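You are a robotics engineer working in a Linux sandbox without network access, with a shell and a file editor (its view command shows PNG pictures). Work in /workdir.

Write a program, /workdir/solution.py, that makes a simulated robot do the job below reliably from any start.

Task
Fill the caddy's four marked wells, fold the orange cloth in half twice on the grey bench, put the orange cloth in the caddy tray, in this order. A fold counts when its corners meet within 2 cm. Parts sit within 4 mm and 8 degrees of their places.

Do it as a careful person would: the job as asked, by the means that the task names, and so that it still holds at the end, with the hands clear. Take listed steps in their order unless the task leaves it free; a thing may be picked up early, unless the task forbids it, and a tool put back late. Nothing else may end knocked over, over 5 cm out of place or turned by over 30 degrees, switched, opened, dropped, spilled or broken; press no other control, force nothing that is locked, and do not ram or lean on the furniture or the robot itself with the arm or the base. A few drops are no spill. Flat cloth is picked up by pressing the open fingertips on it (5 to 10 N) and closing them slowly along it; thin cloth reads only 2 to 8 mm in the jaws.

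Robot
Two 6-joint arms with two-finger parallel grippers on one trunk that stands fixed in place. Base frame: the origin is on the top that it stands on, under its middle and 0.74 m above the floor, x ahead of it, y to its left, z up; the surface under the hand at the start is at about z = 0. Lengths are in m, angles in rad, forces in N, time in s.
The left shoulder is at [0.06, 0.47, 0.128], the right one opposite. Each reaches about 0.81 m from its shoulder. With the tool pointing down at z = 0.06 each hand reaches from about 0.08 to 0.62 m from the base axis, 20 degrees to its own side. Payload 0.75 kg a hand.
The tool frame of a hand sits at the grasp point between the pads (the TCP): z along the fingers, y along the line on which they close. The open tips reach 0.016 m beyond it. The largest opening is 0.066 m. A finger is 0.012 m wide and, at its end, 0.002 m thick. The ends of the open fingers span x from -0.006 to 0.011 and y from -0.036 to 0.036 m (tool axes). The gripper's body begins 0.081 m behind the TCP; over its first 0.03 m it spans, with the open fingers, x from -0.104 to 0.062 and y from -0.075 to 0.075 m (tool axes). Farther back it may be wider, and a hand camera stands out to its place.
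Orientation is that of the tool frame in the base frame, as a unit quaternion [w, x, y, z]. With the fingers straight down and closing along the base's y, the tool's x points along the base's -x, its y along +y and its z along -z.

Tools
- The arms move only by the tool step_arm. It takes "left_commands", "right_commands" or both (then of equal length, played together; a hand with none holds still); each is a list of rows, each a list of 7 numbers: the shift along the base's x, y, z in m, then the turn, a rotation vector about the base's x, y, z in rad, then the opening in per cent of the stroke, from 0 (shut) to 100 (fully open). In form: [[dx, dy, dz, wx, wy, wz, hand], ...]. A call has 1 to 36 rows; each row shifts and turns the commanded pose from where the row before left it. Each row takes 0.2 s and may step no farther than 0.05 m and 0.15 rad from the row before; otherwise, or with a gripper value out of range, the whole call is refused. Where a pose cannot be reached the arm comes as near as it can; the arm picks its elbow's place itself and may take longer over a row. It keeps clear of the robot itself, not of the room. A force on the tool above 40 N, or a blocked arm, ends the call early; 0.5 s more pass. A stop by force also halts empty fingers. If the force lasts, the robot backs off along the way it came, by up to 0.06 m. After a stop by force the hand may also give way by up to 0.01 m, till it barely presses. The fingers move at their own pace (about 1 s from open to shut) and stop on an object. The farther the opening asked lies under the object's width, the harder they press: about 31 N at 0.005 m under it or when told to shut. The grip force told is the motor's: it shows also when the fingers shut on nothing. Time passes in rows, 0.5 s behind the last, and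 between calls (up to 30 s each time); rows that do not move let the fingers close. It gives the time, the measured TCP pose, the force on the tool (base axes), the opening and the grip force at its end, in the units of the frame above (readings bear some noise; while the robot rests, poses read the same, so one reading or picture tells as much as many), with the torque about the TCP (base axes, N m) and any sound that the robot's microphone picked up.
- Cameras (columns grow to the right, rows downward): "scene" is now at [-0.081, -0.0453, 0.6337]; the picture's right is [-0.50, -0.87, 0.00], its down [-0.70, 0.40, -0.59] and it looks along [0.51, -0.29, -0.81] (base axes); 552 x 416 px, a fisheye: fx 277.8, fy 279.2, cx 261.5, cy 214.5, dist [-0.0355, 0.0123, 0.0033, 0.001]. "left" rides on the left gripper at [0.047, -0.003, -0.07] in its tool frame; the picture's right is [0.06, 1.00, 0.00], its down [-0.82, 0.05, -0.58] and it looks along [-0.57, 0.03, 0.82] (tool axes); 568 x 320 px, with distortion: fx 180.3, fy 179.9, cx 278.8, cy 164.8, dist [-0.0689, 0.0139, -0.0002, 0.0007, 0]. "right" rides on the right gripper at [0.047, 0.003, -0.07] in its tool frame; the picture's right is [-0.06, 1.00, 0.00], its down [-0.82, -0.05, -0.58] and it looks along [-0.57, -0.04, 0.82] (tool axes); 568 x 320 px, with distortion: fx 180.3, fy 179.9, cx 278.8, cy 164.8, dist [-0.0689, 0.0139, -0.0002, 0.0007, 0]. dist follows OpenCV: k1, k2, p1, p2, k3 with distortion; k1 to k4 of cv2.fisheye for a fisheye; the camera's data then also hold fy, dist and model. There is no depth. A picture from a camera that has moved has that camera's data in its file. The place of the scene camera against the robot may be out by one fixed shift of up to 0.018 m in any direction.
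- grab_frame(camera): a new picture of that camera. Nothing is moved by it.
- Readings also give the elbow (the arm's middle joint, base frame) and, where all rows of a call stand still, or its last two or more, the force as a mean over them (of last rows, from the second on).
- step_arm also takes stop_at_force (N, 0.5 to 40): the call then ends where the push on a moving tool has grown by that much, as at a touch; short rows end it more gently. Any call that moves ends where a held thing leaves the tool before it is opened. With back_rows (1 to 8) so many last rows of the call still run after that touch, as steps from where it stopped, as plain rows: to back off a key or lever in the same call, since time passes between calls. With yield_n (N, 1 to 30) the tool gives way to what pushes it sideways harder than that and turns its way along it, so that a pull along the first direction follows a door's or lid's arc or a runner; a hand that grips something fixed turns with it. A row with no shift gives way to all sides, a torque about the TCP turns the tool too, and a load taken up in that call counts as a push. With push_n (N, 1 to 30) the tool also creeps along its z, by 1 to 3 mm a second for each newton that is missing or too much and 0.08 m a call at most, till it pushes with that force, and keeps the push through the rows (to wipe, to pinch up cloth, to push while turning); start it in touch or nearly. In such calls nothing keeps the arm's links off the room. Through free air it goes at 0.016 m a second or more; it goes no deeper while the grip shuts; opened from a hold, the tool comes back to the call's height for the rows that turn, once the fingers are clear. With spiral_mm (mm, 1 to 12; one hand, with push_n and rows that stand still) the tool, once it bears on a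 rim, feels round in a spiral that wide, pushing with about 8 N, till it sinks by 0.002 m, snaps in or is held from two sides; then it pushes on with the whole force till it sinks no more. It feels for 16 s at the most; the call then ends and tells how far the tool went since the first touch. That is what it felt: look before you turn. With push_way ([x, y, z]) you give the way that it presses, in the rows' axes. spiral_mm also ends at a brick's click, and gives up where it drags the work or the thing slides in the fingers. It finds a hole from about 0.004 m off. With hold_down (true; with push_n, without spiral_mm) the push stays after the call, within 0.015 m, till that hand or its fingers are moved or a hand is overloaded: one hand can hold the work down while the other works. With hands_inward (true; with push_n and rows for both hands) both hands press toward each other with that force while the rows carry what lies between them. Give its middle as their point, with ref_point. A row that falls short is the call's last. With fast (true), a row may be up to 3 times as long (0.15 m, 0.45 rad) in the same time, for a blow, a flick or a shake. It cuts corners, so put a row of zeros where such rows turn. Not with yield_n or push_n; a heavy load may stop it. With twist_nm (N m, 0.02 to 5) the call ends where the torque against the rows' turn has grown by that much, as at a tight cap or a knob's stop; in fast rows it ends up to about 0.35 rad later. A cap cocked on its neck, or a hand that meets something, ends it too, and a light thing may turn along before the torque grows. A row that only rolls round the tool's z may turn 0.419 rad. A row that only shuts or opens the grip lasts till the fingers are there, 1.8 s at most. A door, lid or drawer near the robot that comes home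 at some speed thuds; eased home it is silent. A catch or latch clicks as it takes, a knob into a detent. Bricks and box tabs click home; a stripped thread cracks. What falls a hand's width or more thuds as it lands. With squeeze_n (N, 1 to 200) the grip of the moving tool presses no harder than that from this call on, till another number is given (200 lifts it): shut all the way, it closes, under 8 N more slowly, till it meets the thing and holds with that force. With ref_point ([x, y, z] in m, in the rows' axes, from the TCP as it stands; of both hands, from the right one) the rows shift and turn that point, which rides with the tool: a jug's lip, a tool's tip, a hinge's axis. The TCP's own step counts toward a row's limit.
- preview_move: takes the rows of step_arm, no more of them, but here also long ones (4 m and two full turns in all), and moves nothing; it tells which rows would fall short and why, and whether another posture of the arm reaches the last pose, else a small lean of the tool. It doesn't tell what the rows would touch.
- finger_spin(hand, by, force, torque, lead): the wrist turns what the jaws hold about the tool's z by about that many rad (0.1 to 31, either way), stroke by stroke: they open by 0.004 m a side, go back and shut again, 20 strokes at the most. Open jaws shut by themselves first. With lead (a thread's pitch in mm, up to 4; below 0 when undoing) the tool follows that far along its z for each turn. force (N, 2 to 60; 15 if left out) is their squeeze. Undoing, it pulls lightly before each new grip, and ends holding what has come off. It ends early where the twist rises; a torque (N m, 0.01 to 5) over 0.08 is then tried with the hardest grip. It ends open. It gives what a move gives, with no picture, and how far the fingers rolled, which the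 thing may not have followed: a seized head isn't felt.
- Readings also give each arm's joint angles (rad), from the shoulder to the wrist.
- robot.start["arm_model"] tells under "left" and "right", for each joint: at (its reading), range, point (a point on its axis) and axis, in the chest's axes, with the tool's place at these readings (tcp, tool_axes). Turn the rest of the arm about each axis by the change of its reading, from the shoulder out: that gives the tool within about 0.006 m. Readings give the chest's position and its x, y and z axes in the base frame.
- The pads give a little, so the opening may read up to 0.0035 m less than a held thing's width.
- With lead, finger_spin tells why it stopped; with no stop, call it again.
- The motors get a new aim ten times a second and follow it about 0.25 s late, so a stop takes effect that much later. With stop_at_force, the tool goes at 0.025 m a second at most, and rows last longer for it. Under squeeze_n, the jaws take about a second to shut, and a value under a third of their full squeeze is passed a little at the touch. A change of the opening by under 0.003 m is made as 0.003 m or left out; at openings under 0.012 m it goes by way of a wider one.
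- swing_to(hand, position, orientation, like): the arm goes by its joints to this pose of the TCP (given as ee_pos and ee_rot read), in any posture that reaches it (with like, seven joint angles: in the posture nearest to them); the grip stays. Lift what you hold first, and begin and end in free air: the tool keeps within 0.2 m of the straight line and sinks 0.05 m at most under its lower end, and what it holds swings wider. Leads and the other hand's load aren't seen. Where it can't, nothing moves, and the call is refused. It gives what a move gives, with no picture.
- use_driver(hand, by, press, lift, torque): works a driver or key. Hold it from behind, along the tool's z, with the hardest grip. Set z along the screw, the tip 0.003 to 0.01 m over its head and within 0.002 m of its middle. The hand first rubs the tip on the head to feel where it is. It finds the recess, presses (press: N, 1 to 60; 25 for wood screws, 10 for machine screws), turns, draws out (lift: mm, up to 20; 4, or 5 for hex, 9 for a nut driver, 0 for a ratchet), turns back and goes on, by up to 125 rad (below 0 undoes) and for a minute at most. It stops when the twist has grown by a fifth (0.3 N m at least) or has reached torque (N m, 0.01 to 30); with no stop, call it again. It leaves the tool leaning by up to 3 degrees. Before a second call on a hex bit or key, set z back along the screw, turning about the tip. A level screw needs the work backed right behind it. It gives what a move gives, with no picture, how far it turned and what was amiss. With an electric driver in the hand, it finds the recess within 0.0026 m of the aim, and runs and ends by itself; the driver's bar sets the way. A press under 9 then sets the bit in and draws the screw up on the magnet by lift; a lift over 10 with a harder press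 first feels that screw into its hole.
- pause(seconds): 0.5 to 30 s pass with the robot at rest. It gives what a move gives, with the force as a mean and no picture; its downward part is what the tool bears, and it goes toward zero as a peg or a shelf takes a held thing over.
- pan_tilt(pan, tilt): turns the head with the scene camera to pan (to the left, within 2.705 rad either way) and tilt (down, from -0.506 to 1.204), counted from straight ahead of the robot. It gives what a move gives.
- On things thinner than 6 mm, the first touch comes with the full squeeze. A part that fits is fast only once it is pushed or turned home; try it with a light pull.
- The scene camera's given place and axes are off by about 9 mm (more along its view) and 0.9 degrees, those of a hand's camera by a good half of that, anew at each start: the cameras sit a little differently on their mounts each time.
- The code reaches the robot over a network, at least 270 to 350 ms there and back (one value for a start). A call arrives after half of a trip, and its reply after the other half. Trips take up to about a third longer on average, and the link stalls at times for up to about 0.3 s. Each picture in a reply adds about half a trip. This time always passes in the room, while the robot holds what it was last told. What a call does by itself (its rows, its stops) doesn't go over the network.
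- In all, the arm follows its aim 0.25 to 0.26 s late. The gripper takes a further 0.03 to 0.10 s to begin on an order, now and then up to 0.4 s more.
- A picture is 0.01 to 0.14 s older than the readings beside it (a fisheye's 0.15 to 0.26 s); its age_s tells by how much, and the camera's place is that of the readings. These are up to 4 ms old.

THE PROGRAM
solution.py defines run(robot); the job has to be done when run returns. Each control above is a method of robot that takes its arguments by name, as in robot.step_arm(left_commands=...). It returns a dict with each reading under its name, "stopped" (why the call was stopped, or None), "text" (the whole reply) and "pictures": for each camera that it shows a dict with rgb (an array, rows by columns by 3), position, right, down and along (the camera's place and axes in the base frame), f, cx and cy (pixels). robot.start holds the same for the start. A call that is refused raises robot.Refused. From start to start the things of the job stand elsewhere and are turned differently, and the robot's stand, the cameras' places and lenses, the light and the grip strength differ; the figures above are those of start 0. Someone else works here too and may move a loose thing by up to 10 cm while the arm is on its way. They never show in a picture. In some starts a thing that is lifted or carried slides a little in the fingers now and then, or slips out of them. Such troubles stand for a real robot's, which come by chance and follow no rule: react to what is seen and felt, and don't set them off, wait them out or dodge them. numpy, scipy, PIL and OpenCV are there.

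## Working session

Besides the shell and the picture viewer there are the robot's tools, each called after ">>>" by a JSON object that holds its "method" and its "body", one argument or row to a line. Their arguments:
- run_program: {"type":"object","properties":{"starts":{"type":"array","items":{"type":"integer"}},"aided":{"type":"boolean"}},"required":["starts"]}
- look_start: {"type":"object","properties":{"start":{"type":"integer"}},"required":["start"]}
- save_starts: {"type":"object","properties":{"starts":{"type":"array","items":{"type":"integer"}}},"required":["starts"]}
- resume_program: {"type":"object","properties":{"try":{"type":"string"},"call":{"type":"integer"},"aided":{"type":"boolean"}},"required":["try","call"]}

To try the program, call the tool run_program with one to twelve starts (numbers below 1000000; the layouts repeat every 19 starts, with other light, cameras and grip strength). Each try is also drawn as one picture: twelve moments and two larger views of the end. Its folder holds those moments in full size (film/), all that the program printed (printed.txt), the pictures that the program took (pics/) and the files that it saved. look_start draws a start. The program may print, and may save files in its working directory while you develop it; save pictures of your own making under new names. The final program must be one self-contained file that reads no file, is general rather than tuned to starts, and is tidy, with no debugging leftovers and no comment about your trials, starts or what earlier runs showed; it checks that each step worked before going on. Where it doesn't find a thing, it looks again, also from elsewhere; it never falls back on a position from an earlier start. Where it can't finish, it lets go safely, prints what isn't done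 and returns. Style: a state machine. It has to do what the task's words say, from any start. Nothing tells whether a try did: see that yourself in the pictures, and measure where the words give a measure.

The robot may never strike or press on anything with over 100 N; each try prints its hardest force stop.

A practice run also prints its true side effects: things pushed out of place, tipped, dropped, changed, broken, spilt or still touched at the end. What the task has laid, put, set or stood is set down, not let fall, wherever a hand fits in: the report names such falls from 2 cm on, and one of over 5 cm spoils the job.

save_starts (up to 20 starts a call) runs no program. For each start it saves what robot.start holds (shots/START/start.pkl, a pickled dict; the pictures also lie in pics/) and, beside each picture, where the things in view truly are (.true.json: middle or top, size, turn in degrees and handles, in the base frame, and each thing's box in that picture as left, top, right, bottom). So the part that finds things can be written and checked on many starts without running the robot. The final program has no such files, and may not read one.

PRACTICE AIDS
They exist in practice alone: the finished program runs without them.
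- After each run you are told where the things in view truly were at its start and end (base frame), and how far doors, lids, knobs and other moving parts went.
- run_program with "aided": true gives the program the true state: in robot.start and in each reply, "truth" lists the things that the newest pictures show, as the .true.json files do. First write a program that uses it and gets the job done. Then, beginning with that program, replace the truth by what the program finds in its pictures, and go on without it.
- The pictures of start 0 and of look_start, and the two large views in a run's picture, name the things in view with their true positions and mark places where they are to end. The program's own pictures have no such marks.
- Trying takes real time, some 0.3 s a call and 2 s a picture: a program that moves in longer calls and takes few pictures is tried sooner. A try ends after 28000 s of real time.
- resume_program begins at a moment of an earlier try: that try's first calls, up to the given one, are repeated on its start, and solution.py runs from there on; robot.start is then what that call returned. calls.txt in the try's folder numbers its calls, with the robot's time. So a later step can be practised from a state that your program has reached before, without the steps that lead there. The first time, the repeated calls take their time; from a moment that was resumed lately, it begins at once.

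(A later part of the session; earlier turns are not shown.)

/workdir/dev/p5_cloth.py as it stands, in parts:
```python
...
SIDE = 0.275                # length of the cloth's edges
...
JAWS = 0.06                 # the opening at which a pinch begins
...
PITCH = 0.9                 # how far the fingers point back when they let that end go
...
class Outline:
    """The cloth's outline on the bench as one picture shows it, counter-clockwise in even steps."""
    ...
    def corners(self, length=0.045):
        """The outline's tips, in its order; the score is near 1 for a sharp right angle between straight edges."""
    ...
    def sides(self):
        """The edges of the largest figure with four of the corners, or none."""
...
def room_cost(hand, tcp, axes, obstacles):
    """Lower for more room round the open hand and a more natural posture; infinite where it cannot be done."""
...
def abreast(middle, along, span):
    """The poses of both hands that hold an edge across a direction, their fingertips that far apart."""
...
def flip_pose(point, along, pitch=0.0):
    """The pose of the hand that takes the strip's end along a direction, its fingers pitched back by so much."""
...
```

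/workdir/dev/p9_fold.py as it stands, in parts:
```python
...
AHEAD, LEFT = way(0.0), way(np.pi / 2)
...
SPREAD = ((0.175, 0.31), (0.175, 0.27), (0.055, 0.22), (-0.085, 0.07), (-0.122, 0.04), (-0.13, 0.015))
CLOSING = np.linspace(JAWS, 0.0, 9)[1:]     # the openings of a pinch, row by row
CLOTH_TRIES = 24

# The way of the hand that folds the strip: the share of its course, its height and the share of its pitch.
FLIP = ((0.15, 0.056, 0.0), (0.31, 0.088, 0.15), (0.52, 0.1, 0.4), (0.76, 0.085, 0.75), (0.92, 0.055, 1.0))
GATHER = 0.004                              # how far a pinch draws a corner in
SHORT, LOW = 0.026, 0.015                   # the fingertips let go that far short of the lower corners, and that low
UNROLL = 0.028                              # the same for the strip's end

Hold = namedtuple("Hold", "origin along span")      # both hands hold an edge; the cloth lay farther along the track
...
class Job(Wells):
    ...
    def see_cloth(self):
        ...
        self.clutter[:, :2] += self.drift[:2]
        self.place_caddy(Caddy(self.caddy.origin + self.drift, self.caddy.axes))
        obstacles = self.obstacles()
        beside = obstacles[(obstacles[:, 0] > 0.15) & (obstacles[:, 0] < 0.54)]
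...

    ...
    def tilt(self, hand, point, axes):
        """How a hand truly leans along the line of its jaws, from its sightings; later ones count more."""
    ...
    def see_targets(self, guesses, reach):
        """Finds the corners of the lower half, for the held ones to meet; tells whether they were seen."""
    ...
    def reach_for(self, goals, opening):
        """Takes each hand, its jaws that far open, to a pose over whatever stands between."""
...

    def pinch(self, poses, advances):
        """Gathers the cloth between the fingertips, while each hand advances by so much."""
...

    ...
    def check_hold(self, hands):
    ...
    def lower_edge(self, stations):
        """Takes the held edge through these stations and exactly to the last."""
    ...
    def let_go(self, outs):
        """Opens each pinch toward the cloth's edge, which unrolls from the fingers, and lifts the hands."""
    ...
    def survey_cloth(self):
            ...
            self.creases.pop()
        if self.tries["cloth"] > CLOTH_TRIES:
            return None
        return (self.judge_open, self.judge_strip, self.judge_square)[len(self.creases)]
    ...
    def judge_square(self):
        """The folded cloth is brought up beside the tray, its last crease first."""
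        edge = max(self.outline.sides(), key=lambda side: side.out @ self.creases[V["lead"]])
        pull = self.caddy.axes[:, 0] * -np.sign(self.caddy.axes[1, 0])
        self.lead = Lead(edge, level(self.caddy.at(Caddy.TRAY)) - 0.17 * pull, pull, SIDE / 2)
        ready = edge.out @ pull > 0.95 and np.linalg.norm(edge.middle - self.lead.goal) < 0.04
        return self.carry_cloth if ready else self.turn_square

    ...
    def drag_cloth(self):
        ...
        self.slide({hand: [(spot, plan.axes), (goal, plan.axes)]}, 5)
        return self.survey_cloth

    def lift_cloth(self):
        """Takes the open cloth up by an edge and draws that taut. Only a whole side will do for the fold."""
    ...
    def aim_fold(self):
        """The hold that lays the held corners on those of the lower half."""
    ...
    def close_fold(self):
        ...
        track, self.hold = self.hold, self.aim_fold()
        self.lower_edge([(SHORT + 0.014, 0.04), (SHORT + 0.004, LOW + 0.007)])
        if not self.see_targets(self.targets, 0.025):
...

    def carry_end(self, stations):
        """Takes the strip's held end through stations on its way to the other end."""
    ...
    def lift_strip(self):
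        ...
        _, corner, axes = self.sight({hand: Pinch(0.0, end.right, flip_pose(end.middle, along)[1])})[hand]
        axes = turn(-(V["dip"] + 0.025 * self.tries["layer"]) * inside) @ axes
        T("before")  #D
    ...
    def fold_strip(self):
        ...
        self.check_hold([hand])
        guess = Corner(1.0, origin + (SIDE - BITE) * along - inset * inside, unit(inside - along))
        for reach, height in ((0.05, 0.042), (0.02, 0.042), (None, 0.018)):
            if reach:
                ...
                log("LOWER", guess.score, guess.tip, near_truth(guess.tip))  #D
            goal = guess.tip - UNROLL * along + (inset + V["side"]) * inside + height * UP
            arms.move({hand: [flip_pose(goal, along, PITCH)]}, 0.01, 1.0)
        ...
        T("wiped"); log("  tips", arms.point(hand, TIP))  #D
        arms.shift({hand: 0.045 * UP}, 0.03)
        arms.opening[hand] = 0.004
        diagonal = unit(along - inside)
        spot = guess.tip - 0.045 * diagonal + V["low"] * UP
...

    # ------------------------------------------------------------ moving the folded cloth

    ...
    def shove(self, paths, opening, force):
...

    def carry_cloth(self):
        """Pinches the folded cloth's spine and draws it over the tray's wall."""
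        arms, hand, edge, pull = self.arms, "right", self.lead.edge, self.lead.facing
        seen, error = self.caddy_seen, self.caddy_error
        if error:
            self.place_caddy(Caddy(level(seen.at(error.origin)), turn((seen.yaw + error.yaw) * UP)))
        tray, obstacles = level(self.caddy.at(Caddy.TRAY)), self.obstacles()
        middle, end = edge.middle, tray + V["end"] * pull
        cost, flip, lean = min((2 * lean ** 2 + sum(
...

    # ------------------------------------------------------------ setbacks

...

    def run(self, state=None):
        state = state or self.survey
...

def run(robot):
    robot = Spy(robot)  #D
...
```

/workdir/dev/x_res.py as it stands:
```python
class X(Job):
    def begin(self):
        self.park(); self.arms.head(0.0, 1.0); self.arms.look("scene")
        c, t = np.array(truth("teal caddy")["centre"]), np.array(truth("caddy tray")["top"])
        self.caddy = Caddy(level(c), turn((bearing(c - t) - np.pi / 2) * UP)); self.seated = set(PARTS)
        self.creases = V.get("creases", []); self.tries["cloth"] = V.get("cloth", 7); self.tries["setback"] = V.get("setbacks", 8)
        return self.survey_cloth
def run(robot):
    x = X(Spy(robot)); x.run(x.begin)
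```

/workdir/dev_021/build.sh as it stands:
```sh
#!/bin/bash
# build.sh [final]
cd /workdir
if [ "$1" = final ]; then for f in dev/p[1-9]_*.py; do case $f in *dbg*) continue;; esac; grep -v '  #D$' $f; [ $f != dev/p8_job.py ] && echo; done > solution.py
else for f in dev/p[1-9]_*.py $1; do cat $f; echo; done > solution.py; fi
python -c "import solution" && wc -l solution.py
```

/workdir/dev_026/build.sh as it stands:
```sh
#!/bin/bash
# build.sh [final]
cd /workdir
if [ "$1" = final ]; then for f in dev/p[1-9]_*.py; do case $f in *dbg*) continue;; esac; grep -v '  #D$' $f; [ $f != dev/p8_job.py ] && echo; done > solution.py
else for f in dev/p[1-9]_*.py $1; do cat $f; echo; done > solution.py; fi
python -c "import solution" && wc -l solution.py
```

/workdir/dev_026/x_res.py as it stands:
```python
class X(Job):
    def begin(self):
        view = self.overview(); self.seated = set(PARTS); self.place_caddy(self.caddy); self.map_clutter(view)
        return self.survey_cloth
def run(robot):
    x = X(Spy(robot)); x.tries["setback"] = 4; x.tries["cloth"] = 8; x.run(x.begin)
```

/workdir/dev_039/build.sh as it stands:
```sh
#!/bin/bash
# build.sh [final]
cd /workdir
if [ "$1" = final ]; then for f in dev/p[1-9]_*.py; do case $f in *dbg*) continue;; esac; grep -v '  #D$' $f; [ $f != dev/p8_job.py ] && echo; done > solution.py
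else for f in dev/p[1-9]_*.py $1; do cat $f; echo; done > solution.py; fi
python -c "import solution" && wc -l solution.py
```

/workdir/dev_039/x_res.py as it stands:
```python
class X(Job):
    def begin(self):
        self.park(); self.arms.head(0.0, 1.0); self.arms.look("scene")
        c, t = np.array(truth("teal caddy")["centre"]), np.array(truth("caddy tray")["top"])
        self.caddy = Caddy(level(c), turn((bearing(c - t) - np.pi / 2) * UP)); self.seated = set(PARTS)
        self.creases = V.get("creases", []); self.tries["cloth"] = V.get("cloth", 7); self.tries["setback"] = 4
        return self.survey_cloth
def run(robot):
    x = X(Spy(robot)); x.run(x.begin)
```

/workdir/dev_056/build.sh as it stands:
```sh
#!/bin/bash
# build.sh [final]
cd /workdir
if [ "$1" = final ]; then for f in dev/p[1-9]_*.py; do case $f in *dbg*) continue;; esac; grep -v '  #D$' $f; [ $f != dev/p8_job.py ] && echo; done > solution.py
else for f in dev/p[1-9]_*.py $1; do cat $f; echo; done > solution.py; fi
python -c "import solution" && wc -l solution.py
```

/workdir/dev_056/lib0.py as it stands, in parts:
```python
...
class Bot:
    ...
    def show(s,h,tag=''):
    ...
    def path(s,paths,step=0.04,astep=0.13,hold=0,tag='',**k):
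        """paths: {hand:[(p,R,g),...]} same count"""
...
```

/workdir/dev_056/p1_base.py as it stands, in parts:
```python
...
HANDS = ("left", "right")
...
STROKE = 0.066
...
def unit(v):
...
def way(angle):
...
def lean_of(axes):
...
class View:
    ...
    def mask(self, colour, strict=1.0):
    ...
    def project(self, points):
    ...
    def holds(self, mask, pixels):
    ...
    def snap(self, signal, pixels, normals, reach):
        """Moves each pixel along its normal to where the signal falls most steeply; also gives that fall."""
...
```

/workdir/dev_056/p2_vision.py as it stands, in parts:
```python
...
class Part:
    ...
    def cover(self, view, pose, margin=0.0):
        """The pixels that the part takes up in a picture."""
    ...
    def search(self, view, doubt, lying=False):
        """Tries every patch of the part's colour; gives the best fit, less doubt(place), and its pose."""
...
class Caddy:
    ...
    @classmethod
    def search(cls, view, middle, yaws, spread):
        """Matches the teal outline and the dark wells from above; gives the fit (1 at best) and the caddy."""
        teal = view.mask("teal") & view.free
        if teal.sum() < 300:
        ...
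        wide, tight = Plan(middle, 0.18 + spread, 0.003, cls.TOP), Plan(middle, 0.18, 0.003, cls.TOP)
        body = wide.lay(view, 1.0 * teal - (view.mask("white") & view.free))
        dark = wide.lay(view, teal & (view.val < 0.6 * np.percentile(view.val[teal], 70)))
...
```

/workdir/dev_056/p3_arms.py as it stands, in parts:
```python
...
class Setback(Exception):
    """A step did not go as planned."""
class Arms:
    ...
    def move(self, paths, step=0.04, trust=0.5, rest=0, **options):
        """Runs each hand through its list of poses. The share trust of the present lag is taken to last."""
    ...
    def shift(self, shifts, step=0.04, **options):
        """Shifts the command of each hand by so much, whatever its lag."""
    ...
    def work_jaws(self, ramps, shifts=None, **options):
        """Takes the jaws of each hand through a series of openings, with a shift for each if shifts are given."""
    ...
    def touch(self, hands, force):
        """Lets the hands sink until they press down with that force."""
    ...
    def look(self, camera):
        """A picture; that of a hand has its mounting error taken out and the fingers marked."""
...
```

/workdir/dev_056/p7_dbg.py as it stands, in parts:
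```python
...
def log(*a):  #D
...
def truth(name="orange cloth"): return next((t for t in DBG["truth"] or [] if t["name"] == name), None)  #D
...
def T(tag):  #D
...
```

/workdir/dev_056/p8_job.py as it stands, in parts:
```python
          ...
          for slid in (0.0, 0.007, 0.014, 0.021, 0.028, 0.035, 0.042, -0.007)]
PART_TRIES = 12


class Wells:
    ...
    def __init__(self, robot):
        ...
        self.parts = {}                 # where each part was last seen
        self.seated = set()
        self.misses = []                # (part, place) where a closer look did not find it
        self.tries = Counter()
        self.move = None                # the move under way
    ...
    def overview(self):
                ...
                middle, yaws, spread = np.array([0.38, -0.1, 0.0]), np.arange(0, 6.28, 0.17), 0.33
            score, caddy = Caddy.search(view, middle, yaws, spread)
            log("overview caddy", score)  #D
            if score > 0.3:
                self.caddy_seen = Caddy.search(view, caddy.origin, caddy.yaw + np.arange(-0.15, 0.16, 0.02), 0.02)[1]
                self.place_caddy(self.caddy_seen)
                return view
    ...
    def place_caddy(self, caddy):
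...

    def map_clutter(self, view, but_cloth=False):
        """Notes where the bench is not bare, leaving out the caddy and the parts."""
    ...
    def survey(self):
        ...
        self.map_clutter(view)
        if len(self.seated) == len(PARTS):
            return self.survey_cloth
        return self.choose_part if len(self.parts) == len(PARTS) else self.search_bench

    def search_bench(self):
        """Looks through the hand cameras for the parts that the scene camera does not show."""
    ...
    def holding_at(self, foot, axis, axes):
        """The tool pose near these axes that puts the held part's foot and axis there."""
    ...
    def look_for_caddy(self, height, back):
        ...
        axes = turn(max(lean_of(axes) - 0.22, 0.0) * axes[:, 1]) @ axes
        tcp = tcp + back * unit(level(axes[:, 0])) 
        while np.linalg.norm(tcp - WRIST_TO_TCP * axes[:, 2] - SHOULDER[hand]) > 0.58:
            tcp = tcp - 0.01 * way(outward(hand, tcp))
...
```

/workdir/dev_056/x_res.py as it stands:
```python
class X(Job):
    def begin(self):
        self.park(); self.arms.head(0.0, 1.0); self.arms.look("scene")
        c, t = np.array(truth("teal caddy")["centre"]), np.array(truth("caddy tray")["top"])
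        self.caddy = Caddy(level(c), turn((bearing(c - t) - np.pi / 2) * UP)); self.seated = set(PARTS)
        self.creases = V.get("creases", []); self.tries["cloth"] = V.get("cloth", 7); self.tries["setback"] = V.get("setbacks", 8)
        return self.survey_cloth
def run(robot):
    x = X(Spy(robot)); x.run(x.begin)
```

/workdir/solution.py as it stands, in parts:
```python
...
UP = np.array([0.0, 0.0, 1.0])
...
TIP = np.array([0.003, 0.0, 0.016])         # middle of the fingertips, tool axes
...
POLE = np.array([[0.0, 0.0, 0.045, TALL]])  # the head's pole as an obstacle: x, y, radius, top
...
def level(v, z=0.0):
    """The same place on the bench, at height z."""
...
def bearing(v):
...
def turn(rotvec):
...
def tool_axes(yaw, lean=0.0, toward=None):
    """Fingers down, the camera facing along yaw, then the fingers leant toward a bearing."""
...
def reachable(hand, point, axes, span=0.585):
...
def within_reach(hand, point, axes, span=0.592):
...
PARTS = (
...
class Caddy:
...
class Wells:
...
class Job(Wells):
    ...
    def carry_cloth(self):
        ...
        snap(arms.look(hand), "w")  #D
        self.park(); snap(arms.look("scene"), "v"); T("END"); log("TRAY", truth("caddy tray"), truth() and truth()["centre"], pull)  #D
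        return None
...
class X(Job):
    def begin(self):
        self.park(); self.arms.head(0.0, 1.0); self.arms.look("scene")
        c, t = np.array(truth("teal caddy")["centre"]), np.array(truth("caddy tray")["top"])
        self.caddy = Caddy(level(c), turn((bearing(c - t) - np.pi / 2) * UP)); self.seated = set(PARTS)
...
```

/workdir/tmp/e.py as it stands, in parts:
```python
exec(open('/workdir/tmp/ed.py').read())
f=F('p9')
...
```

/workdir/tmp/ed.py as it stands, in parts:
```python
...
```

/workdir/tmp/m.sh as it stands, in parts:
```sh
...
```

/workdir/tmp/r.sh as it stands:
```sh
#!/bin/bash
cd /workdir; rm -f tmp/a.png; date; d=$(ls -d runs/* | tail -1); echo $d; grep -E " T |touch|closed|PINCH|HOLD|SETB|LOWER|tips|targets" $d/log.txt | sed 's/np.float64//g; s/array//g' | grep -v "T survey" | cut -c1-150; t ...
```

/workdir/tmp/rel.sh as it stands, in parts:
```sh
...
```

```bash
cd /workdir; ls shots/0 shots/0/pics; cat > tmp/carry.py <<'EOF'
import sys,json,glob; sys.path.insert(0,'/workdir')
from solution import *
for s in range(19):
    t={}
    for f in glob.glob(f'shots/{s}/pics/*.true.json'):
        d=json.load(open(f)); d=d if isinstance(d,list) else d.get('things',d)
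        for o in d: t[o['name']]=o
    c=np.array(t['teal caddy']['centre']); 
    tr=np.array(t['caddy tray']['top'])
    cad=Caddy(level(c),turn((bearing(c-tr)-np.pi/2)*UP))
    obs=np.vstack([footprint(p,cad.seat(p)) for p in PARTS]+[POLE])
    pull=cad.axes[:,0]*-np.sign(cad.axes[1,0]); tray=level(cad.at(Caddy.TRAY))
    out=[]
    for flip in (1,-1):
        best=[]
        for d,z in ((-0.18,0.0),(-0.1,0.04),(-0.03,0.04),(0.048,0.012)):
            opts=[]
            for lean in (0,0.15,-0.15,0.3,-0.3,0.45,-0.45,0.6,-0.6):
                ax=tool_axes(bearing(pull)+flip*np.pi/2,lean); p=tray+d*pull+z*UP
                l=within_reach('right',p-ax@TIP,ax,0.58)[1]
                tcp=p-l@TIP
                room=clearance(tcp+hand_points(0.04)@l.T,obs)
                roll=np.degrees(np.arcsin(l[2,1]))
                opts.append((max(0,0.02-room)**2/1e-4+(roll/10)**2+2*lean**2+(0 if reachable('right',tcp,l,0.59) else 9),lean,round(room*1000),round(roll),round(np.degrees(spin_of('right',(tcp,l))))))
            b=min(opts); best.append((round(b[0],1),)+b[1:])
        out.append(best)
    print(s,tray[:2].round(2),'near' if (c-tr)[0]<0 else 'far',round(np.degrees(bearing(pull))))
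    for b in out: print('     ',*[str(x).replace('np.float64','') for x in b])
EOF
python tmp/carry.py
```

```text
shots/0:
pics
start.pkl

shots/0/pics:
000_left.json
000_left.png
000_left.true.json
000_right.json
000_right.png
000_right.true.json
000_scene.json
000_scene.png
000_scene.true.json
0 [ 0.39 -0.28] near -80
      ((0.0), 0, 56, 0, -40) ((0.0), 0, 55, 0, -31) ((0.0), 0, 58, 0, -23) ((0.0), 0, 47, 0, -11)
      ((0.0), 0, 66, 0, 140) ((0.0), 0, 37, 0, 148) ((0.0), 0, 38, 0, 157) ((9.0), 0.15, 30, 0, 169)
1 [ 0.3  -0.21] far -90
      ((0.0), 0, 66, 0, -61) ((0.0), 0, 37, 0, -56) ((0.0), 0, 38, 0, -50) ((0.0), 0.15, 29, 0, -41)
      ((0.0), 0, 57, 0, 119) ((0.0), 0, 56, 0, 124) ((0.0), 0, 59, 0, 130) ((0.0), 0, 45, 0, 138)
2 [ 0.32 -0.21] far -92
      ((0.0), 0, 66, 0, -60) ((0.0), 0, 37, 0, -55) ((0.0), 0, 38, 0, -49) ((0.0), 0.15, 29, 0, -41)
      ((0.0), 0, 57, 0, 119) ((0.0), 0, 56, 0, 124) ((0.0), 0, 59, 0, 130) ((0.0), 0, 45, 0, 139)
3 [ 0.54 -0.17] near -73
      ((0.2), 0.3, 27, 2, -30) ((0.1), 0.15, 34, 1, -24) ((0.0), 0, 50, 1, -17) ((0.0), 0, 47, 0, -10)
      ((0.2), -0.3, 49, -1, 149) ((0.3), -0.15, 15, -1, 156) ((0.0), 0, 34, -1, 162) ((9.1), 0.15, 19, -1, 170)
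4 [ 0.42 -0.16] far -94
      ((0.3), 0.3, 81, 4, -55) ((0.0), 0, 37, 0, -51) ((0.0), 0, 38, 0, -46) ((0.0), 0.15, 29, 0, -40)
      ((0.2), -0.3, 88, -2, 124) ((0.0), 0, 56, 0, 128) ((0.0), 0, 59, 0, 133) ((0.0), 0, 45, 0, 140)
5 [ 0.42 -0.2 ] far -92
      ((0.0), 0, 64, 2, -52) ((0.0), 0, 37, 0, -47) ((0.0), 0, 38, 0, -41) ((0.0), 0.15, 29, 0, -33)
      ((0.0), 0, 58, -2, 127) ((0.0), 0, 56, 0, 133) ((0.0), 0, 59, 0, 139) ((0.0), 0, 45, 0, 147)
6 [ 0.32 -0.2 ] far -86
      ((0.0), 0, 66, 0, -56) ((0.0), 0, 37, 0, -51) ((0.0), 0, 38, 0, -44) ((0.0), 0.15, 29, 0, -35)
      ((0.0), 0, 57, 0, 123) ((0.0), 0, 56, 0, 129) ((0.0), 0, 59, 0, 135) ((0.0), 0, 45, 0, 145)
7 [ 0.56 -0.15] near -96
      ((3.3), 0.6, 14, 15, -37) ((2.1), 0.3, 10, 10, -42) ((0.2), 0.3, 26, 0, -41) ((0.0), 0, 47, 0, -35)
      ((2.7), -0.6, 30, -14, 141) ((8.5), -0.3, -7, -10, 138) ((0.7), -0.15, 13, -4, 139) ((0.1), 0.15, 20, -3, 145)
8 [ 0.37 -0.2 ] far -96
      ((0.0), 0, 66, 0, -60) ((0.0), 0, 37, 0, -55) ((0.0), 0, 38, 0, -50) ((0.0), 0.15, 29, 0, -42)
      ((0.0), 0, 57, 0, 120) ((0.0), 0, 56, 0, 124) ((0.0), 0, 59, 0, 130) ((0.0), 0, 45, 0, 137)
9 [ 0.3  -0.19] far -88
      ((0.0), 0, 66, 0, -61) ((0.0), 0, 37, 0, -56) ((0.0), 0, 38, 0, -50) ((0.0), 0.15, 29, 0, -42)
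      ((0.0), 0, 57, 0, 119) ((0.0), 0, 56, 0, 123) ((0.0), 0, 59, 0, 129) ((0.0), 0, 45, 0, 138)
10 [ 0.46 -0.16] near -103
      ((1.5), 0.45, 16, 10, -56) ((0.1), 0.15, 35, 2, -57) ((0.0), 0, 58, 0, -53) ((0.0), 0, 47, 0, -47)
      ((1.3), -0.6, 29, -8, 124) ((0.2), -0.15, 17, -2, 123) ((0.0), 0, 38, 0, 127) ((0.0), 0.15, 30, 0, 133)
11 [ 0.26 -0.2 ] far -82
      ((0.0), 0, 66, 0, -61) ((0.0), 0, 37, 0, -55) ((0.0), 0, 38, 0, -49) ((0.0), 0.15, 29, 0, -40)
      ((0.0), 0, 57, 0, 119) ((0.0), 0, 56, 0, 124) ((0.0), 0, 59, 0, 130) ((0.0), 0, 45, 0, 140)
12 [ 0.31 -0.15] far -88
      ((0.0), 0, 66, 0, -62) ((0.0), 0, 37, 0, -58) ((0.0), 0, 38, 0, -53) ((0.0), 0.15, 29, 0, -46)
      ((0.0), 0, 57, 0, 117) ((0.0), 0, 56, 0, 122) ((0.0), 0, 59, 0, 127) ((0.0), 0, 45, 0, 134)
13 [ 0.3  -0.21] far -80
      ((0.0), 0, 66, 0, -54) ((0.0), 0, 37, 0, -48) ((0.0), 0, 38, 0, -41) ((0.0), 0.15, 29, 0, -31)
      ((0.0), 0, 57, 0, 125) ((0.0), 0, 56, 0, 132) ((0.0), 0, 59, 0, 139) ((0.0), 0, 45, 0, 149)
14 [ 0.27 -0.15] far -90
      ((0.0), 0, 66, 0, -67) ((0.0), 0, 37, 0, -63) ((0.0), 0, 38, 0, -59) ((0.0), 0.15, 29, 0, -52)
      ((0.0), 0, 57, 0, 112) ((0.0), 0, 56, 0, 116) ((0.0), 0, 59, 0, 120) ((0.0), 0, 45, 0, 127)
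15 [ 0.37 -0.28] far -77
      ((0.0), 0, 66, 0, -41) ((0.0), 0, 37, 0, -33) ((0.0), 0, 38, 0, -24) ((0.0), 0.15, 29, 0, -12)
      ((0.0), 0, 57, 0, 138) ((0.0), 0, 56, 0, 147) ((0.0), 0, 59, 0, 156) ((0.2), -0.3, 78, 0, 168)
16 [ 0.29 -0.18] far -86
      ((0.0), 0, 66, 0, -60) ((0.0), 0, 37, 0, -55) ((0.0), 0, 38, 0, -49) ((0.0), 0.15, 29, 0, -41)
      ((0.0), 0, 57, 0, 119) ((0.0), 0, 56, 0, 124) ((0.0), 0, 59, 0, 130) ((0.0), 0, 45, 0, 138)
17 [ 0.28 -0.15] far -80
      ((0.0), 0, 66, 0, -59) ((0.0), 0, 37, 0, -54) ((0.0), 0, 38, 0, -48) ((0.0), 0.15, 29, 0, -40)
      ((0.0), 0, 57, 0, 121) ((0.0), 0, 56, 0, 126) ((0.0), 0, 59, 0, 132) ((0.0), 0, 45, 0, 140)
18 [ 0.39 -0.31] far -84
      ((0.0), 0, 66, 0, -41) ((0.0), 0, 37, 0, -33) ((0.0), 0, 38, 0, -24) ((0.0), 0.15, 29, 0, -13)
      ((0.0), 0, 57, 0, 138) ((0.0), 0, 56, 0, 146) ((0.0), 0, 59, 0, 155) ((0.2), -0.3, 78, 0, 167)
```

```bash
cd /workdir; cp -r dev dev_062; cat > tmp/e.py <<'EOF'
exec(open('/workdir/tmp/ed.py').read())
f=F('p9')
f.between('''        arms.shift({hand: 0.045 * UP}, 0.03)
        arms.opening[hand] = 0.004
        diagonal''','''    # ------------------------------------------------------------ moving the folded cloth''','''        arms.shift({hand: 0.04 * UP}, 0.03)
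        self.creases.append(-along)
        for depth in (0.03, 0.014):
            self.pat({hand: flip_pose(guess.tip + depth * (inside - along), along, PITCH)})
        T("FOLD2")  #D
        snap(arms.look(hand), "w")  #D
        if V.get("stop"): return None  #D
        return self.survey_cloth

''')
f.rep('''(inset + V["side"]) * inside''','''inset * inside''')
f.rep('''-(V["dip"] + 0.025''','''-(DIP + 0.025''')
f.rep('''CLOTH_TRIES = 24
''','''CLOTH_TRIES = 24
DIP = 0.06                                  # the tilt of the jaws that keeps the outer fingertip on the bench
''')
f.rep('''    def pinch(self, poses, advances):''','''    def pat(self, poses):
        """Presses the shut fingers on the cloth for a moment, which flattens the kink that a pinch has left."""
        arms = self.arms
        arms.opening.update({hand: 0.004 for hand in poses})
        arms.move({hand: [(tcp + height * UP, axes) for height in (0.04, 0.04, 0.04, 0.008)]
                   for hand, (tcp, axes) in poses.items()}, 0.02, 1.0)
        arms.touch(poses, 4)
        arms.shift({hand: 0.05 * UP for hand in poses}, 0.03)
        T("pat")  #D

    def pinch(self, poses, advances):''')
f.between('''        self.lower_edge([(SHORT + 0.014, 0.04), (SHORT + 0.004, LOW + 0.007)])''','''    def carry_end''','''        self.lower_edge([(SHORT + 0.004, HIGH)])
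        if not self.see_targets(self.targets, 0.025):
            self.hold = track
            return self.lay_again
        origin, along, span = self.hold = self.aim_fold()
        self.lower_edge([(SHORT, HIGH), (SHORT, LOW)])
        self.let_go({hand: -along for hand in HANDS})
        self.creases.append(along)
        T("FOLD1")  #D
        self.pat(abreast(origin + 0.022 * along, along, span))
        T("FOLD1p")  #D
        for h in HANDS: snap(self.arms.look(h), "w")  #D
        return self.survey_cloth

''')
f.rep('''SHORT, LOW = 0.026, 0.015                   # the fingertips let go that far short of the lower corners, and that low
''','''SHORT, LOW = 0.026, 0.015                   # the fingertips let go that far short of the lower corners, and that low
HIGH = 0.04                                 # they take aim at a height where they do not drag the lower half along
''')
f.rep("((0.05, 0.042), (0.02, 0.042), (None, 0.018))","((0.05, HIGH), (0.02, HIGH), (None, 0.018))")
f.between('''    def carry_cloth(self):''','''    # ------------------------------------------------------------ setbacks''','''    def spine_pose(self, point, out):
        """The right hand's pose with the fingertips at a point and the jaws about along a direction, clear of the parts."""
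        obstacles, options = self.obstacles(), []
        for skew, lean in product((0.0, 0.2, 0.4), (0.0, 0.15, 0.3, 0.45, 0.6)):
            axes = tool_axes(bearing(out) + np.pi / 2 + skew, lean)
            axes = within_reach("right", point - axes @ TIP, axes, 0.57)[1]
            cost = min(room_cost("right", point - axes @ TIP, axes, obstacles[obstacles[:, 3] > 0.03]), 20)
            options.append((cost + 2 * lean ** 2 + 10 * skew ** 2 + 100 * axes[2, 1] ** 2, axes))
        cost, axes = min(options, key=first)
        log("  spine", round(cost, 1), round(np.degrees(lean_of(axes))), round(np.degrees(axes[2, 1])))  #D
        return point - axes @ TIP, axes

    def take_square(self):
        """Pinches the folded cloth by the middle of its spine."""
        arms, hand, edge = self.arms, "right", self.lead.edge
        tcp, axes = self.spine_pose(edge.middle, edge.out)
        self.reach_for({hand: (tcp + 0.08 * axes[:, 2] / axes[2, 2], axes)}, STROKE)
        outline = Outline(arms.look(hand), edge.middle, 0.16, 0.001)
        show(outline, outline.corners(), [edge.middle], "h")  #D
        offsets = outline.points[outline.seen] - edge.middle
        spine = offsets[(np.abs(np.cross(edge.out, offsets)[:, 2]) < 0.03) & (np.abs(offsets @ edge.out) < 0.05)]
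        if len(spine) < 10:
            raise Setback("the folded cloth is not where it was")
        spot = edge.middle + (np.median(spine @ edge.out) + JAWS / 2 - SPINE_BITE) * edge.out
        axes = turn(np.cross(self.tilt(hand, spot, axes), UP)) @ axes
        T("before")  #D
        self.pinch({hand: (spot - axes @ TIP, axes)}, {hand: -JAWS / 2 * edge.out})
        arms.shift({hand: 0.03 * UP}, 0.015)
        T("pinched"); snap(arms.look(hand), "w")  #D
        self.check_hold([hand])
        return self.stow_cloth

    def stow_cloth(self):
        """Draws the cloth over the tray's wall and sets it down beyond the middle, so that its tail comes in too."""
        arms, hand, pull = self.arms, "right", self.lead.facing
        tray = level(self.caddy.at(Caddy.TRAY))
        log("CARRY", tray, pull)  #D
        for distance, height in STOW:
            arms.move({hand: [self.spine_pose(tray + distance * pull + height * UP, pull)]}, 0.012, 1.0)
            T("carry")  #D
        snap(arms.look(hand), "w")  #D
        arms.work_jaws({hand: [0.01, 0.018, 0.026]}, {hand: np.tile(0.004 * pull, (3, 1))})
        arms.shift({hand: 0.12 * UP}, 0.03)
        T("STOWED")  #D
        return self.check_tray

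    def check_tray(self):
        """From above, a cloth that lies in the tray has the caddy all round it. Any other is slid farther in."""
        arms, hand, tray = self.arms, "right", level(self.caddy.at(Caddy.TRAY))
        self.tries["tray"] += 1
        self.reach_for({hand: (tray + 0.17 * UP + 0.04 * AHEAD, tool_axes(0.0, -0.1))}, STROKE)
        view = arms.look(hand)
        view.free &= ~np.any([part.cover(view, pose, 0.012) for part, pose in self.parts.items()], 0)
        outline = Outline(view, tray, 0.2, 0.001)
        snap(view, "w")  #D
        around = outline.points + 0.006 * unit(np.cross(np.roll(outline.points, -3, 0) - np.roll(outline.points, 3, 0), UP))
        outside = around[outline.seen & view.holds(view.mask("white") & view.free, view.project(around))]
        log("TRAY", len(outside), outline.seen.mean().round(2), round(outline.area / SIDE ** 2, 2), outline.middle - tray, truth("caddy tray"), truth() and truth()["centre"]); T("END")  #D
        self.stowed = len(outside) < 4 and np.linalg.norm(outline.middle - tray) < 0.05
        if np.linalg.norm(outline.middle - tray) > 0.1:
            return self.survey_cloth
        if self.stowed or self.tries["tray"] > 3:
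            return self.survey
        inward = unit(outline.middle - outside.mean(0)) if len(outside) else unit(tray - outline.middle)
        spots = [outline.middle + distance * inward + 0.006 * UP for distance in (0.01, 0.03)]
        self.shove({hand: [self.spine_pose(spot, self.lead.facing) for spot in spots]}, 0.02, 4)
        return self.check_tray

''')
f.between('''        edge = max(self.outline.sides(), key=lambda side: side.out @ self.creases[V["lead"]])''','''        pull = self.caddy''','''        edge = max(self.outline.sides(), key=lambda side: side.out @ self.creases[0])
''')
f.rep("is brought up beside the tray, its last crease first","is brought up beside the tray, with its spine, the first crease, ahead")
f.rep("return self.carry_cloth if ready","return self.take_square if ready")
f.rep('''CLOSING = np''','''STOW = ((-0.12, 0.042), (-0.03, 0.04), (0.05, 0.025), (0.05, 0.014))     # the same from the tray's middle
CLOSING = np''')
f.rep('''UNROLL = 0.028 ''','''SPINE_BITE = 0.04                           # the width of the folded cloth that is gathered to carry it
UNROLL = 0.028 ''')
f.rep('''        self.place_caddy(Caddy(self.caddy.origin + self.drift, self.caddy.axes))
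''','''        self.correct_caddy()
''')
f.between('''    def run(self, state=None):''','''def run(robot):''','''    def report(self):
        """Prints what is left undone."""
        undone = [f"the {part.name} is not in its well" for part in PARTS if part not in self.seated]
        undone += ["the cloth is not folded twice"] * (len(self.creases) < 2)
        undone += ["the cloth is not in the tray"] * (not self.stowed)
        print("Not done: " + "; ".join(undone) if undone else "Done.")

    def run(self, state=None):
        state = state or self.survey
        began = time.time()  #D
        while state and self.tries["setback"] < SETBACKS + 5:
            if time.time() - began > V.get("cap", 2300) and state == self.survey_cloth: break  #D
            log("== STATE", state.__name__, self.arms.reply["t"], self.move and self.move.part.name)  #D
            try:
                state = state()
            except (Setback, self.arms.robot.Refused) as setback:
                log("SETBACK", setback)  #D
                self.tries["setback"] += 1
                state = self.free_cloth if self.tries["cloth"] and self.held is None else self.recover
        T("LAST")  #D
        self.report()


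''')
f.rep('''        if self.tries["cloth"] > CLOTH_TRIES:
            return None''','''        if self.tries["cloth"] > CLOTH_TRIES or self.tries["setback"] >= SETBACKS:
            return None''')
f.rep('''        return self.survey_cloth

    def report''','''        return self.check_tray if self.tries["tray"] else self.survey_cloth

    def report''')
f.rep('''        if np.linalg.norm(outline.middle - tray) > 0.1:
            return self.survey_cloth''','''        if np.linalg.norm(outline.middle - tray) > 0.1:
            self.tries["tray"] = 0
            return self.survey_cloth''')
f=F('p8')
f.rep('''PART_TRIES = 12
''','''PART_TRIES = 12
SETBACKS = 16
''')
f.rep('''        self.seated = set()
''','''        self.seated = set()
        self.stowed = False             # whether the cloth was seen to lie in the tray
''')
f.rep('''            score, caddy = Caddy.search(view, middle, yaws, spread)
''','''            score, caddy = Caddy.search(view, middle, yaws, spread, self.tries["tray"] > 0)
''')
f.rep('''                self.caddy_seen = Caddy.search(view, caddy.origin, caddy.yaw + np.arange(-0.15, 0.16, 0.02), 0.02)[1]
''','''                yaws = caddy.yaw + np.arange(-0.15, 0.16, 0.02)
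                self.caddy_seen = Caddy.search(view, caddy.origin, yaws, 0.02, self.tries["tray"] > 0)[1]
''')
f.rep('''        if len(self.seated) == len(PARTS):
            return self.survey_cloth
''','''        if len(self.seated) == len(PARTS):
            return None if self.tries["tray"] else self.survey_cloth
        if self.tries["setback"] >= SETBACKS:
            return None
''')
f.rep('''        seen, error = self.caddy_seen, self.caddy_error
        if error:
            self.place_caddy(Caddy(seen.at(error.origin), seen.axes @ error.axes))
        lean = lean_of(self.holding_at(goal.foot, UP, axes)[1])
        if not error or''','''        self.correct_caddy()
        lean = lean_of(self.holding_at(goal.foot, UP, axes)[1])
        if not self.caddy_error or''')
f.rep('''    def map_clutter(''','''    def correct_caddy(self):
        """Places the caddy where the right hand will find it, by how far off the scene camera was before."""
        seen, error = self.caddy_seen, self.caddy_error
        if error:
            self.place_caddy(Caddy(seen.at(error.origin), seen.axes @ error.axes))

    def map_clutter(''')
f.rep("unit(level(axes[:, 0])) \n","unit(level(axes[:, 0]))\n")
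f=F('p2')
f.rep('''    def search(cls, view, middle, yaws, spread):
        """Matches the teal outline and the dark wells from above; gives the fit (1 at best) and the caddy."""
''','''    def search(cls, view, middle, yaws, spread, laden=False):
        """Matches the teal outline and the dark wells from above; gives the fit (1 at best) and the caddy.

        A laden caddy has the cloth in its tray."""
''')
f.rep('''1.0 * teal - (view.mask("white") & view.free))''','''1.0 * (teal | view.mask("orange") & laden) - (view.mask("white") & view.free))''')
EOF
python tmp/e.py; grep -n "pull = self.caddy" -B3 -A5 dev/p9_fold.py
```

```text
252-    def judge_square(self):
253-        """The folded cloth is brought up beside the tray, with its spine, the first crease, ahead."""
254-        edge = max(self.outline.sides(), key=lambda side: side.out @ self.creases[0])
255:        pull = self.caddy.axes[:, 0] * -np.sign(self.caddy.axes[1, 0])
256-        self.lead = Lead(edge, level(self.caddy.at(Caddy.TRAY)) - 0.17 * pull, pull, SIDE / 2)
257-        ready = edge.out @ pull > 0.95 and np.linalg.norm(edge.middle - self.lead.goal) < 0.04
258-        return self.take_square if ready else self.turn_square
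259-
260-    # ------------------------------------------------------------ opening the cloth
```

```bash
cd /workdir; cat > tmp/e.py <<'EOF'
exec(open('/workdir/tmp/ed.py').read())
f=F('p9')
f.rep("pull = self.caddy.axes[:, 0] * -np.sign(self.caddy.axes[1, 0])","pull = way(self.caddy.yaw) * -np.sign(self.caddy.axes[1, 0])")
EOF
python tmp/e.py; sed -i 's/|tips|targets"/|tips|targets|spine|TRAY|TURN|cost"/' tmp/r.sh; tmp/rel.sh "dict(creases=[-LEFT], cloth=18, cap=400)" x_res.py
```

```text
2123 solution.py
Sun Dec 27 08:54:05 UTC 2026
```

>>> {"method": "resume_program", "body": {
  "try": "031_start7",
  "call": 251,
  "aided": true
}}

```text
start 7: the program ran to its end; ended at 603 s after 74 calls; force stops 0; side effects: none; picture: runs/063_start7/film.png
truly, at the start (base frame, m): teal caddy middle [0.529, -0.148, 0.014], turned 85.0 degrees; small spray bottle middle [0.457, 0.096, 0.05], turned 63.0 degrees; lens brush middle [0.273, -0.11, 0.048], turned 42.0 degrees; swab tube middle [0.235, -0.026, 0.04], turned -132.0 degrees; air duster can middle [0.123, -0.139, 0.05], turned 26.0 degrees; orange cloth middle [0.307, 0.12, 0.019], its own corners [[0.244, 0.206, 0.03], [0.286, 0.12, 0.001], [0.255, 0.084, 0.006], [0.375, 0.183, 0.001]], 26% lying open; grey bench top [0.341, -0.025, 0.0], turned -90.0 degrees; caddy tray top [0.557, -0.151, 0.004], turned 85.0 degrees; white panel meter middle [0.326, -0.36, 0.021], turned -90.0 degrees; black panel meter middle [0.246, -0.36, 0.021], turned -90.0 degrees; grey panel meter middle [0.406, -0.36, 0.021], turned -90.0 degrees; yellow patch lead middle [0.326, 0.434, 0.003]; purple patch lead middle [0.238, 0.434, 0.003]; black pointer knob middle [0.298, -0.438, 0.01], turned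 -90.0 degrees; red mushroom head middle [0.364, -0.438, 0.013], turned -90.0 degrees; blue pointer knob middle [0.237, -0.438, 0.01], turned -90.0 degrees
truly, at the end (base frame, m): teal caddy middle [0.528, -0.149, 0.014], turned 84.0 degrees; small spray bottle middle [0.423, -0.214, 0.054], turned 43.0 degrees; lens brush middle [0.428, -0.163, 0.052], turned 48.0 degrees; swab tube middle [0.433, -0.117, 0.044], turned -123.0 degrees; air duster can middle [0.438, -0.066, 0.054], turned 1.0 degrees; orange cloth middle [0.556, -0.155, 0.01], its own corners [[0.502, -0.081, 0.006], [0.506, -0.079, 0.005], [0.496, -0.094, 0.017], [0.497, -0.08, 0.008]], 26% lying open; grey bench top [0.341, -0.025, 0.0], turned -90.0 degrees; caddy tray top [0.556, -0.151, 0.004], turned 84.0 degrees; blue pointer knob middle [0.237, -0.438, 0.01], turned -90.0 degrees; black pointer knob middle [0.298, -0.438, 0.01], turned -90.0 degrees; black panel meter middle [0.246, -0.36, 0.021], turned -90.0 degrees; purple network plug middle [0.217, 0.569, 0.007], turned 0.0 degrees; purple network plug middle [0.259, 0.569, 0.007], turned 0.0 degrees; purple patch lead middle [0.238, 0.434, 0.003]; red mushroom head middle [0.364, -0.438, 0.013], turned -90.0 degrees; white panel meter middle [0.326, -0.36, 0.021], turned -90.0 degrees
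Done.
```

```bash
cd /workdir; tmp/r.sh w | tail -46; cat $(ls -d runs/* | tail -1)/printed.txt | tail
```

```text
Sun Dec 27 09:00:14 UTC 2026
runs/063_start7
#11 T before 0.49 0.018 [252 206   3] [251 205   1] [526 214   6] [520 213  11] meet [2, 7]
#13 touch left [-1.2 -1.  -1.6]
#14 closed left [  1.6 -23.6  -0.6] 0.0065
#14 T pinched 0.47 0.028 [256 207   3] [255 206   1] [512 209   6] [504 214  28] meet [2, 23]
#14 PINCH Flip(origin=([0.4991, 0.1714, 0.    ]), along=([-0.9993, -0.0361,  0.    ]), inset=(0.0384915124369789)) 0.028189733420482352
#15 T up 0.3 0.114 [256 207   3] [255 206   1] [396 205  94] [384 209 114] meet [2, 23]
#15 HOLD left 0.0063 4.7 (2, ([14, 40,  2]))
#17 HOLD left 0.004 32.7 (2, ([22, 42,  5]))
#18 LOWER 0.9739385228787579 [0.2499 0.1952 0.    ] (1, ([ 5, 11,  1]))
#19 T down 0.24 0.065 [255 206   3] [255 206   1] [300 200  44] [262 204  53] meet [2, 39, 50, 52, 61, 62]
#19   tips [0.278  0.158  0.0388] [0.2792 0.1577 0.04  ]
#20 LOWER 0.9417686414548325 [0.2486 0.1955 0.    ] (1, ([ 6, 10,  1]))
#23 T down 0.24 0.065 [255 206   3] [255 206   1] [298 201  44] [261 205  54] meet [2, 38, 51, 53, 59, 61]
#23   tips [0.2765 0.1584 0.0392] [0.278  0.1581 0.04  ]
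#25 T down 0.24 0.053 [257 207   2] [258 208   1] [300 200  24] [261 202  32] meet [1, 30, 31, 39, 48, 48]
#25   tips [0.2784 0.1571 0.0185] [0.278  0.1581 0.018 ]
#27 T opened 0.25 0.034 [257 207   2] [259 208   1] [267 211  27] [256 211  13] meet [2, 11, 12, 17, 27, 27]
#28 T wiped 0.26 0.023 [257 207   2] [259 209   1] [262 212  20] [253 213   3] meet [3, 7, 7, 19, 19, 19]
#28   tips [0.2258 0.1557 0.0159]
#34 T pat 0.26 0.023 [258 208   2] [260 209   1] [262 213  18] [253 215   3] meet [2, 8, 9, 17, 17, 17]
#39 T pat 0.26 0.023 [258 209   2] [260 209   1] [261 214  15] [254 216   1] meet [2, 8, 9, 14, 14, 15]
#39 T FOLD2 0.26 0.023 [258 209   2] [260 209   1] [261 214  15] [254 216   1] meet [2, 8, 9, 14, 14, 15]
#43 TURN 0 [0.332  0.1407 0.    ] [0.5844 0.0812 0.    ]
#43   cost left 1.0
#52   spine 2.9 43 4
#54 T before 0.27 0.023 [504 147   2] [505 147   1] [507 153  15] [500 155   1] meet [1, 9, 9, 14, 15, 15]
#59 touch right [-4.9  4.2 -3.4]
#60 closed right [-20.8   8.8  12.1] 0.0057
#61 T pinched 0.24 0.032 [495 125   2] [496 126   1] [497 127  13] [489 132   1] meet [1, 9, 9, 11, 12, 15]
#62 HOLD right 0.0023 33.0 (1, ([-92,  91,  -6]))
#62   spine 3.1 39 3
#63 T carry 0.23 0.061 [505  74   2] [506  74   1] [507  71  12] [500  81   1] meet [1, 8, 9, 10, 11, 16]
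#63   spine 0.5 21 3
#64 T carry 0.23 0.077 [516  -7   3] [519  -5   1] [509 -13  17] [511  -3   3] meet [4, 6, 8, 16, 17, 20]
#64   spine 0.1 9 0
#65 T carry 0.23 0.061 [502 -82   6] [506 -79   5] [495 -96  16] [496 -81   7] meet [5, 6, 10, 17, 18, 23]
#65   spine 0.1 9 0
#66 T carry 0.23 0.06 [502 -82   6] [506 -79   5] [495 -96  16] [496 -81   7] meet [5, 6, 10, 17, 18, 23]
#69 T STOWED 0.26 0.031 [502 -81   6] [506 -79   5] [496 -94  17] [497 -80   8] meet [4, 5, 9, 16, 18, 21]
#71 TRAY 0 0.63 0.1 [ 0.0334 -0.0047  0.    ] {'name': 'caddy tray', 'top': [0.556, -0.151, 0.004], 'size': [0.19, 0.18], 'yaw': 84.0} [0.556, -0.155,
#71 T END 0.26 0.031 [502 -81   6] [506 -79   5] [496 -94  17] [497 -80   8] meet [4, 5, 9, 16, 18, 21]
#74 T LAST 0.26 0.031 [502 -81   6] [506 -79   5] [496 -94  17] [497 -80   8] meet [4, 5, 9, 16, 18, 21]
Done.
```

View /workdir/tmp/a.png

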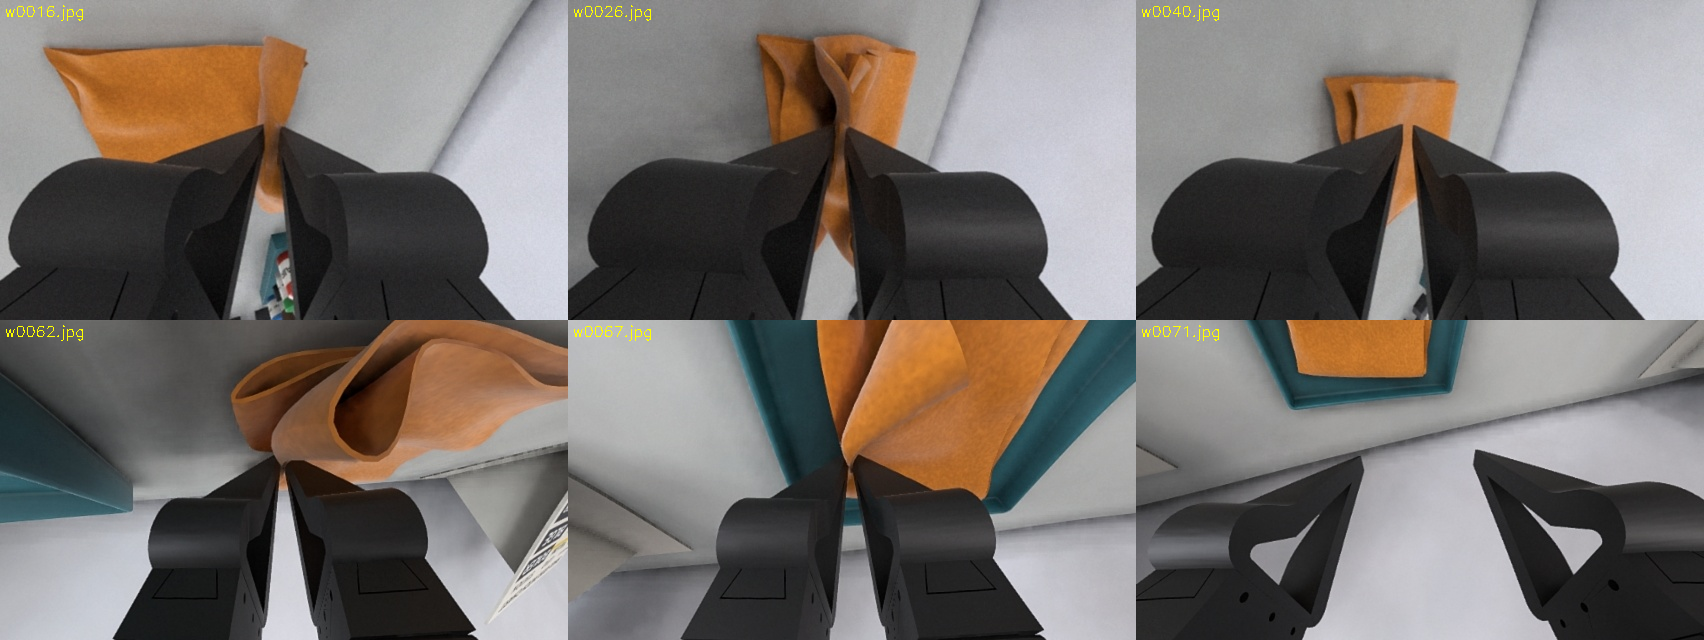

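```bash
cd /workdir; cat > tmp/e.py <<'EOF'
exec(open('/workdir/tmp/ed.py').read())
f=F('p9')
f.rep("(tray + 0.17 * UP + 0.04 * AHEAD, tool_axes(0.0, -0.1))","(tray + 0.17 * UP - 0.07 * AHEAD, tool_axes(0.0))")
EOF
python tmp/e.py; echo 'V = dict(cap=1900)' > tmp/x_v.py; dev/build.sh tmp/x_v.py
```

```text
2114 solution.py
```

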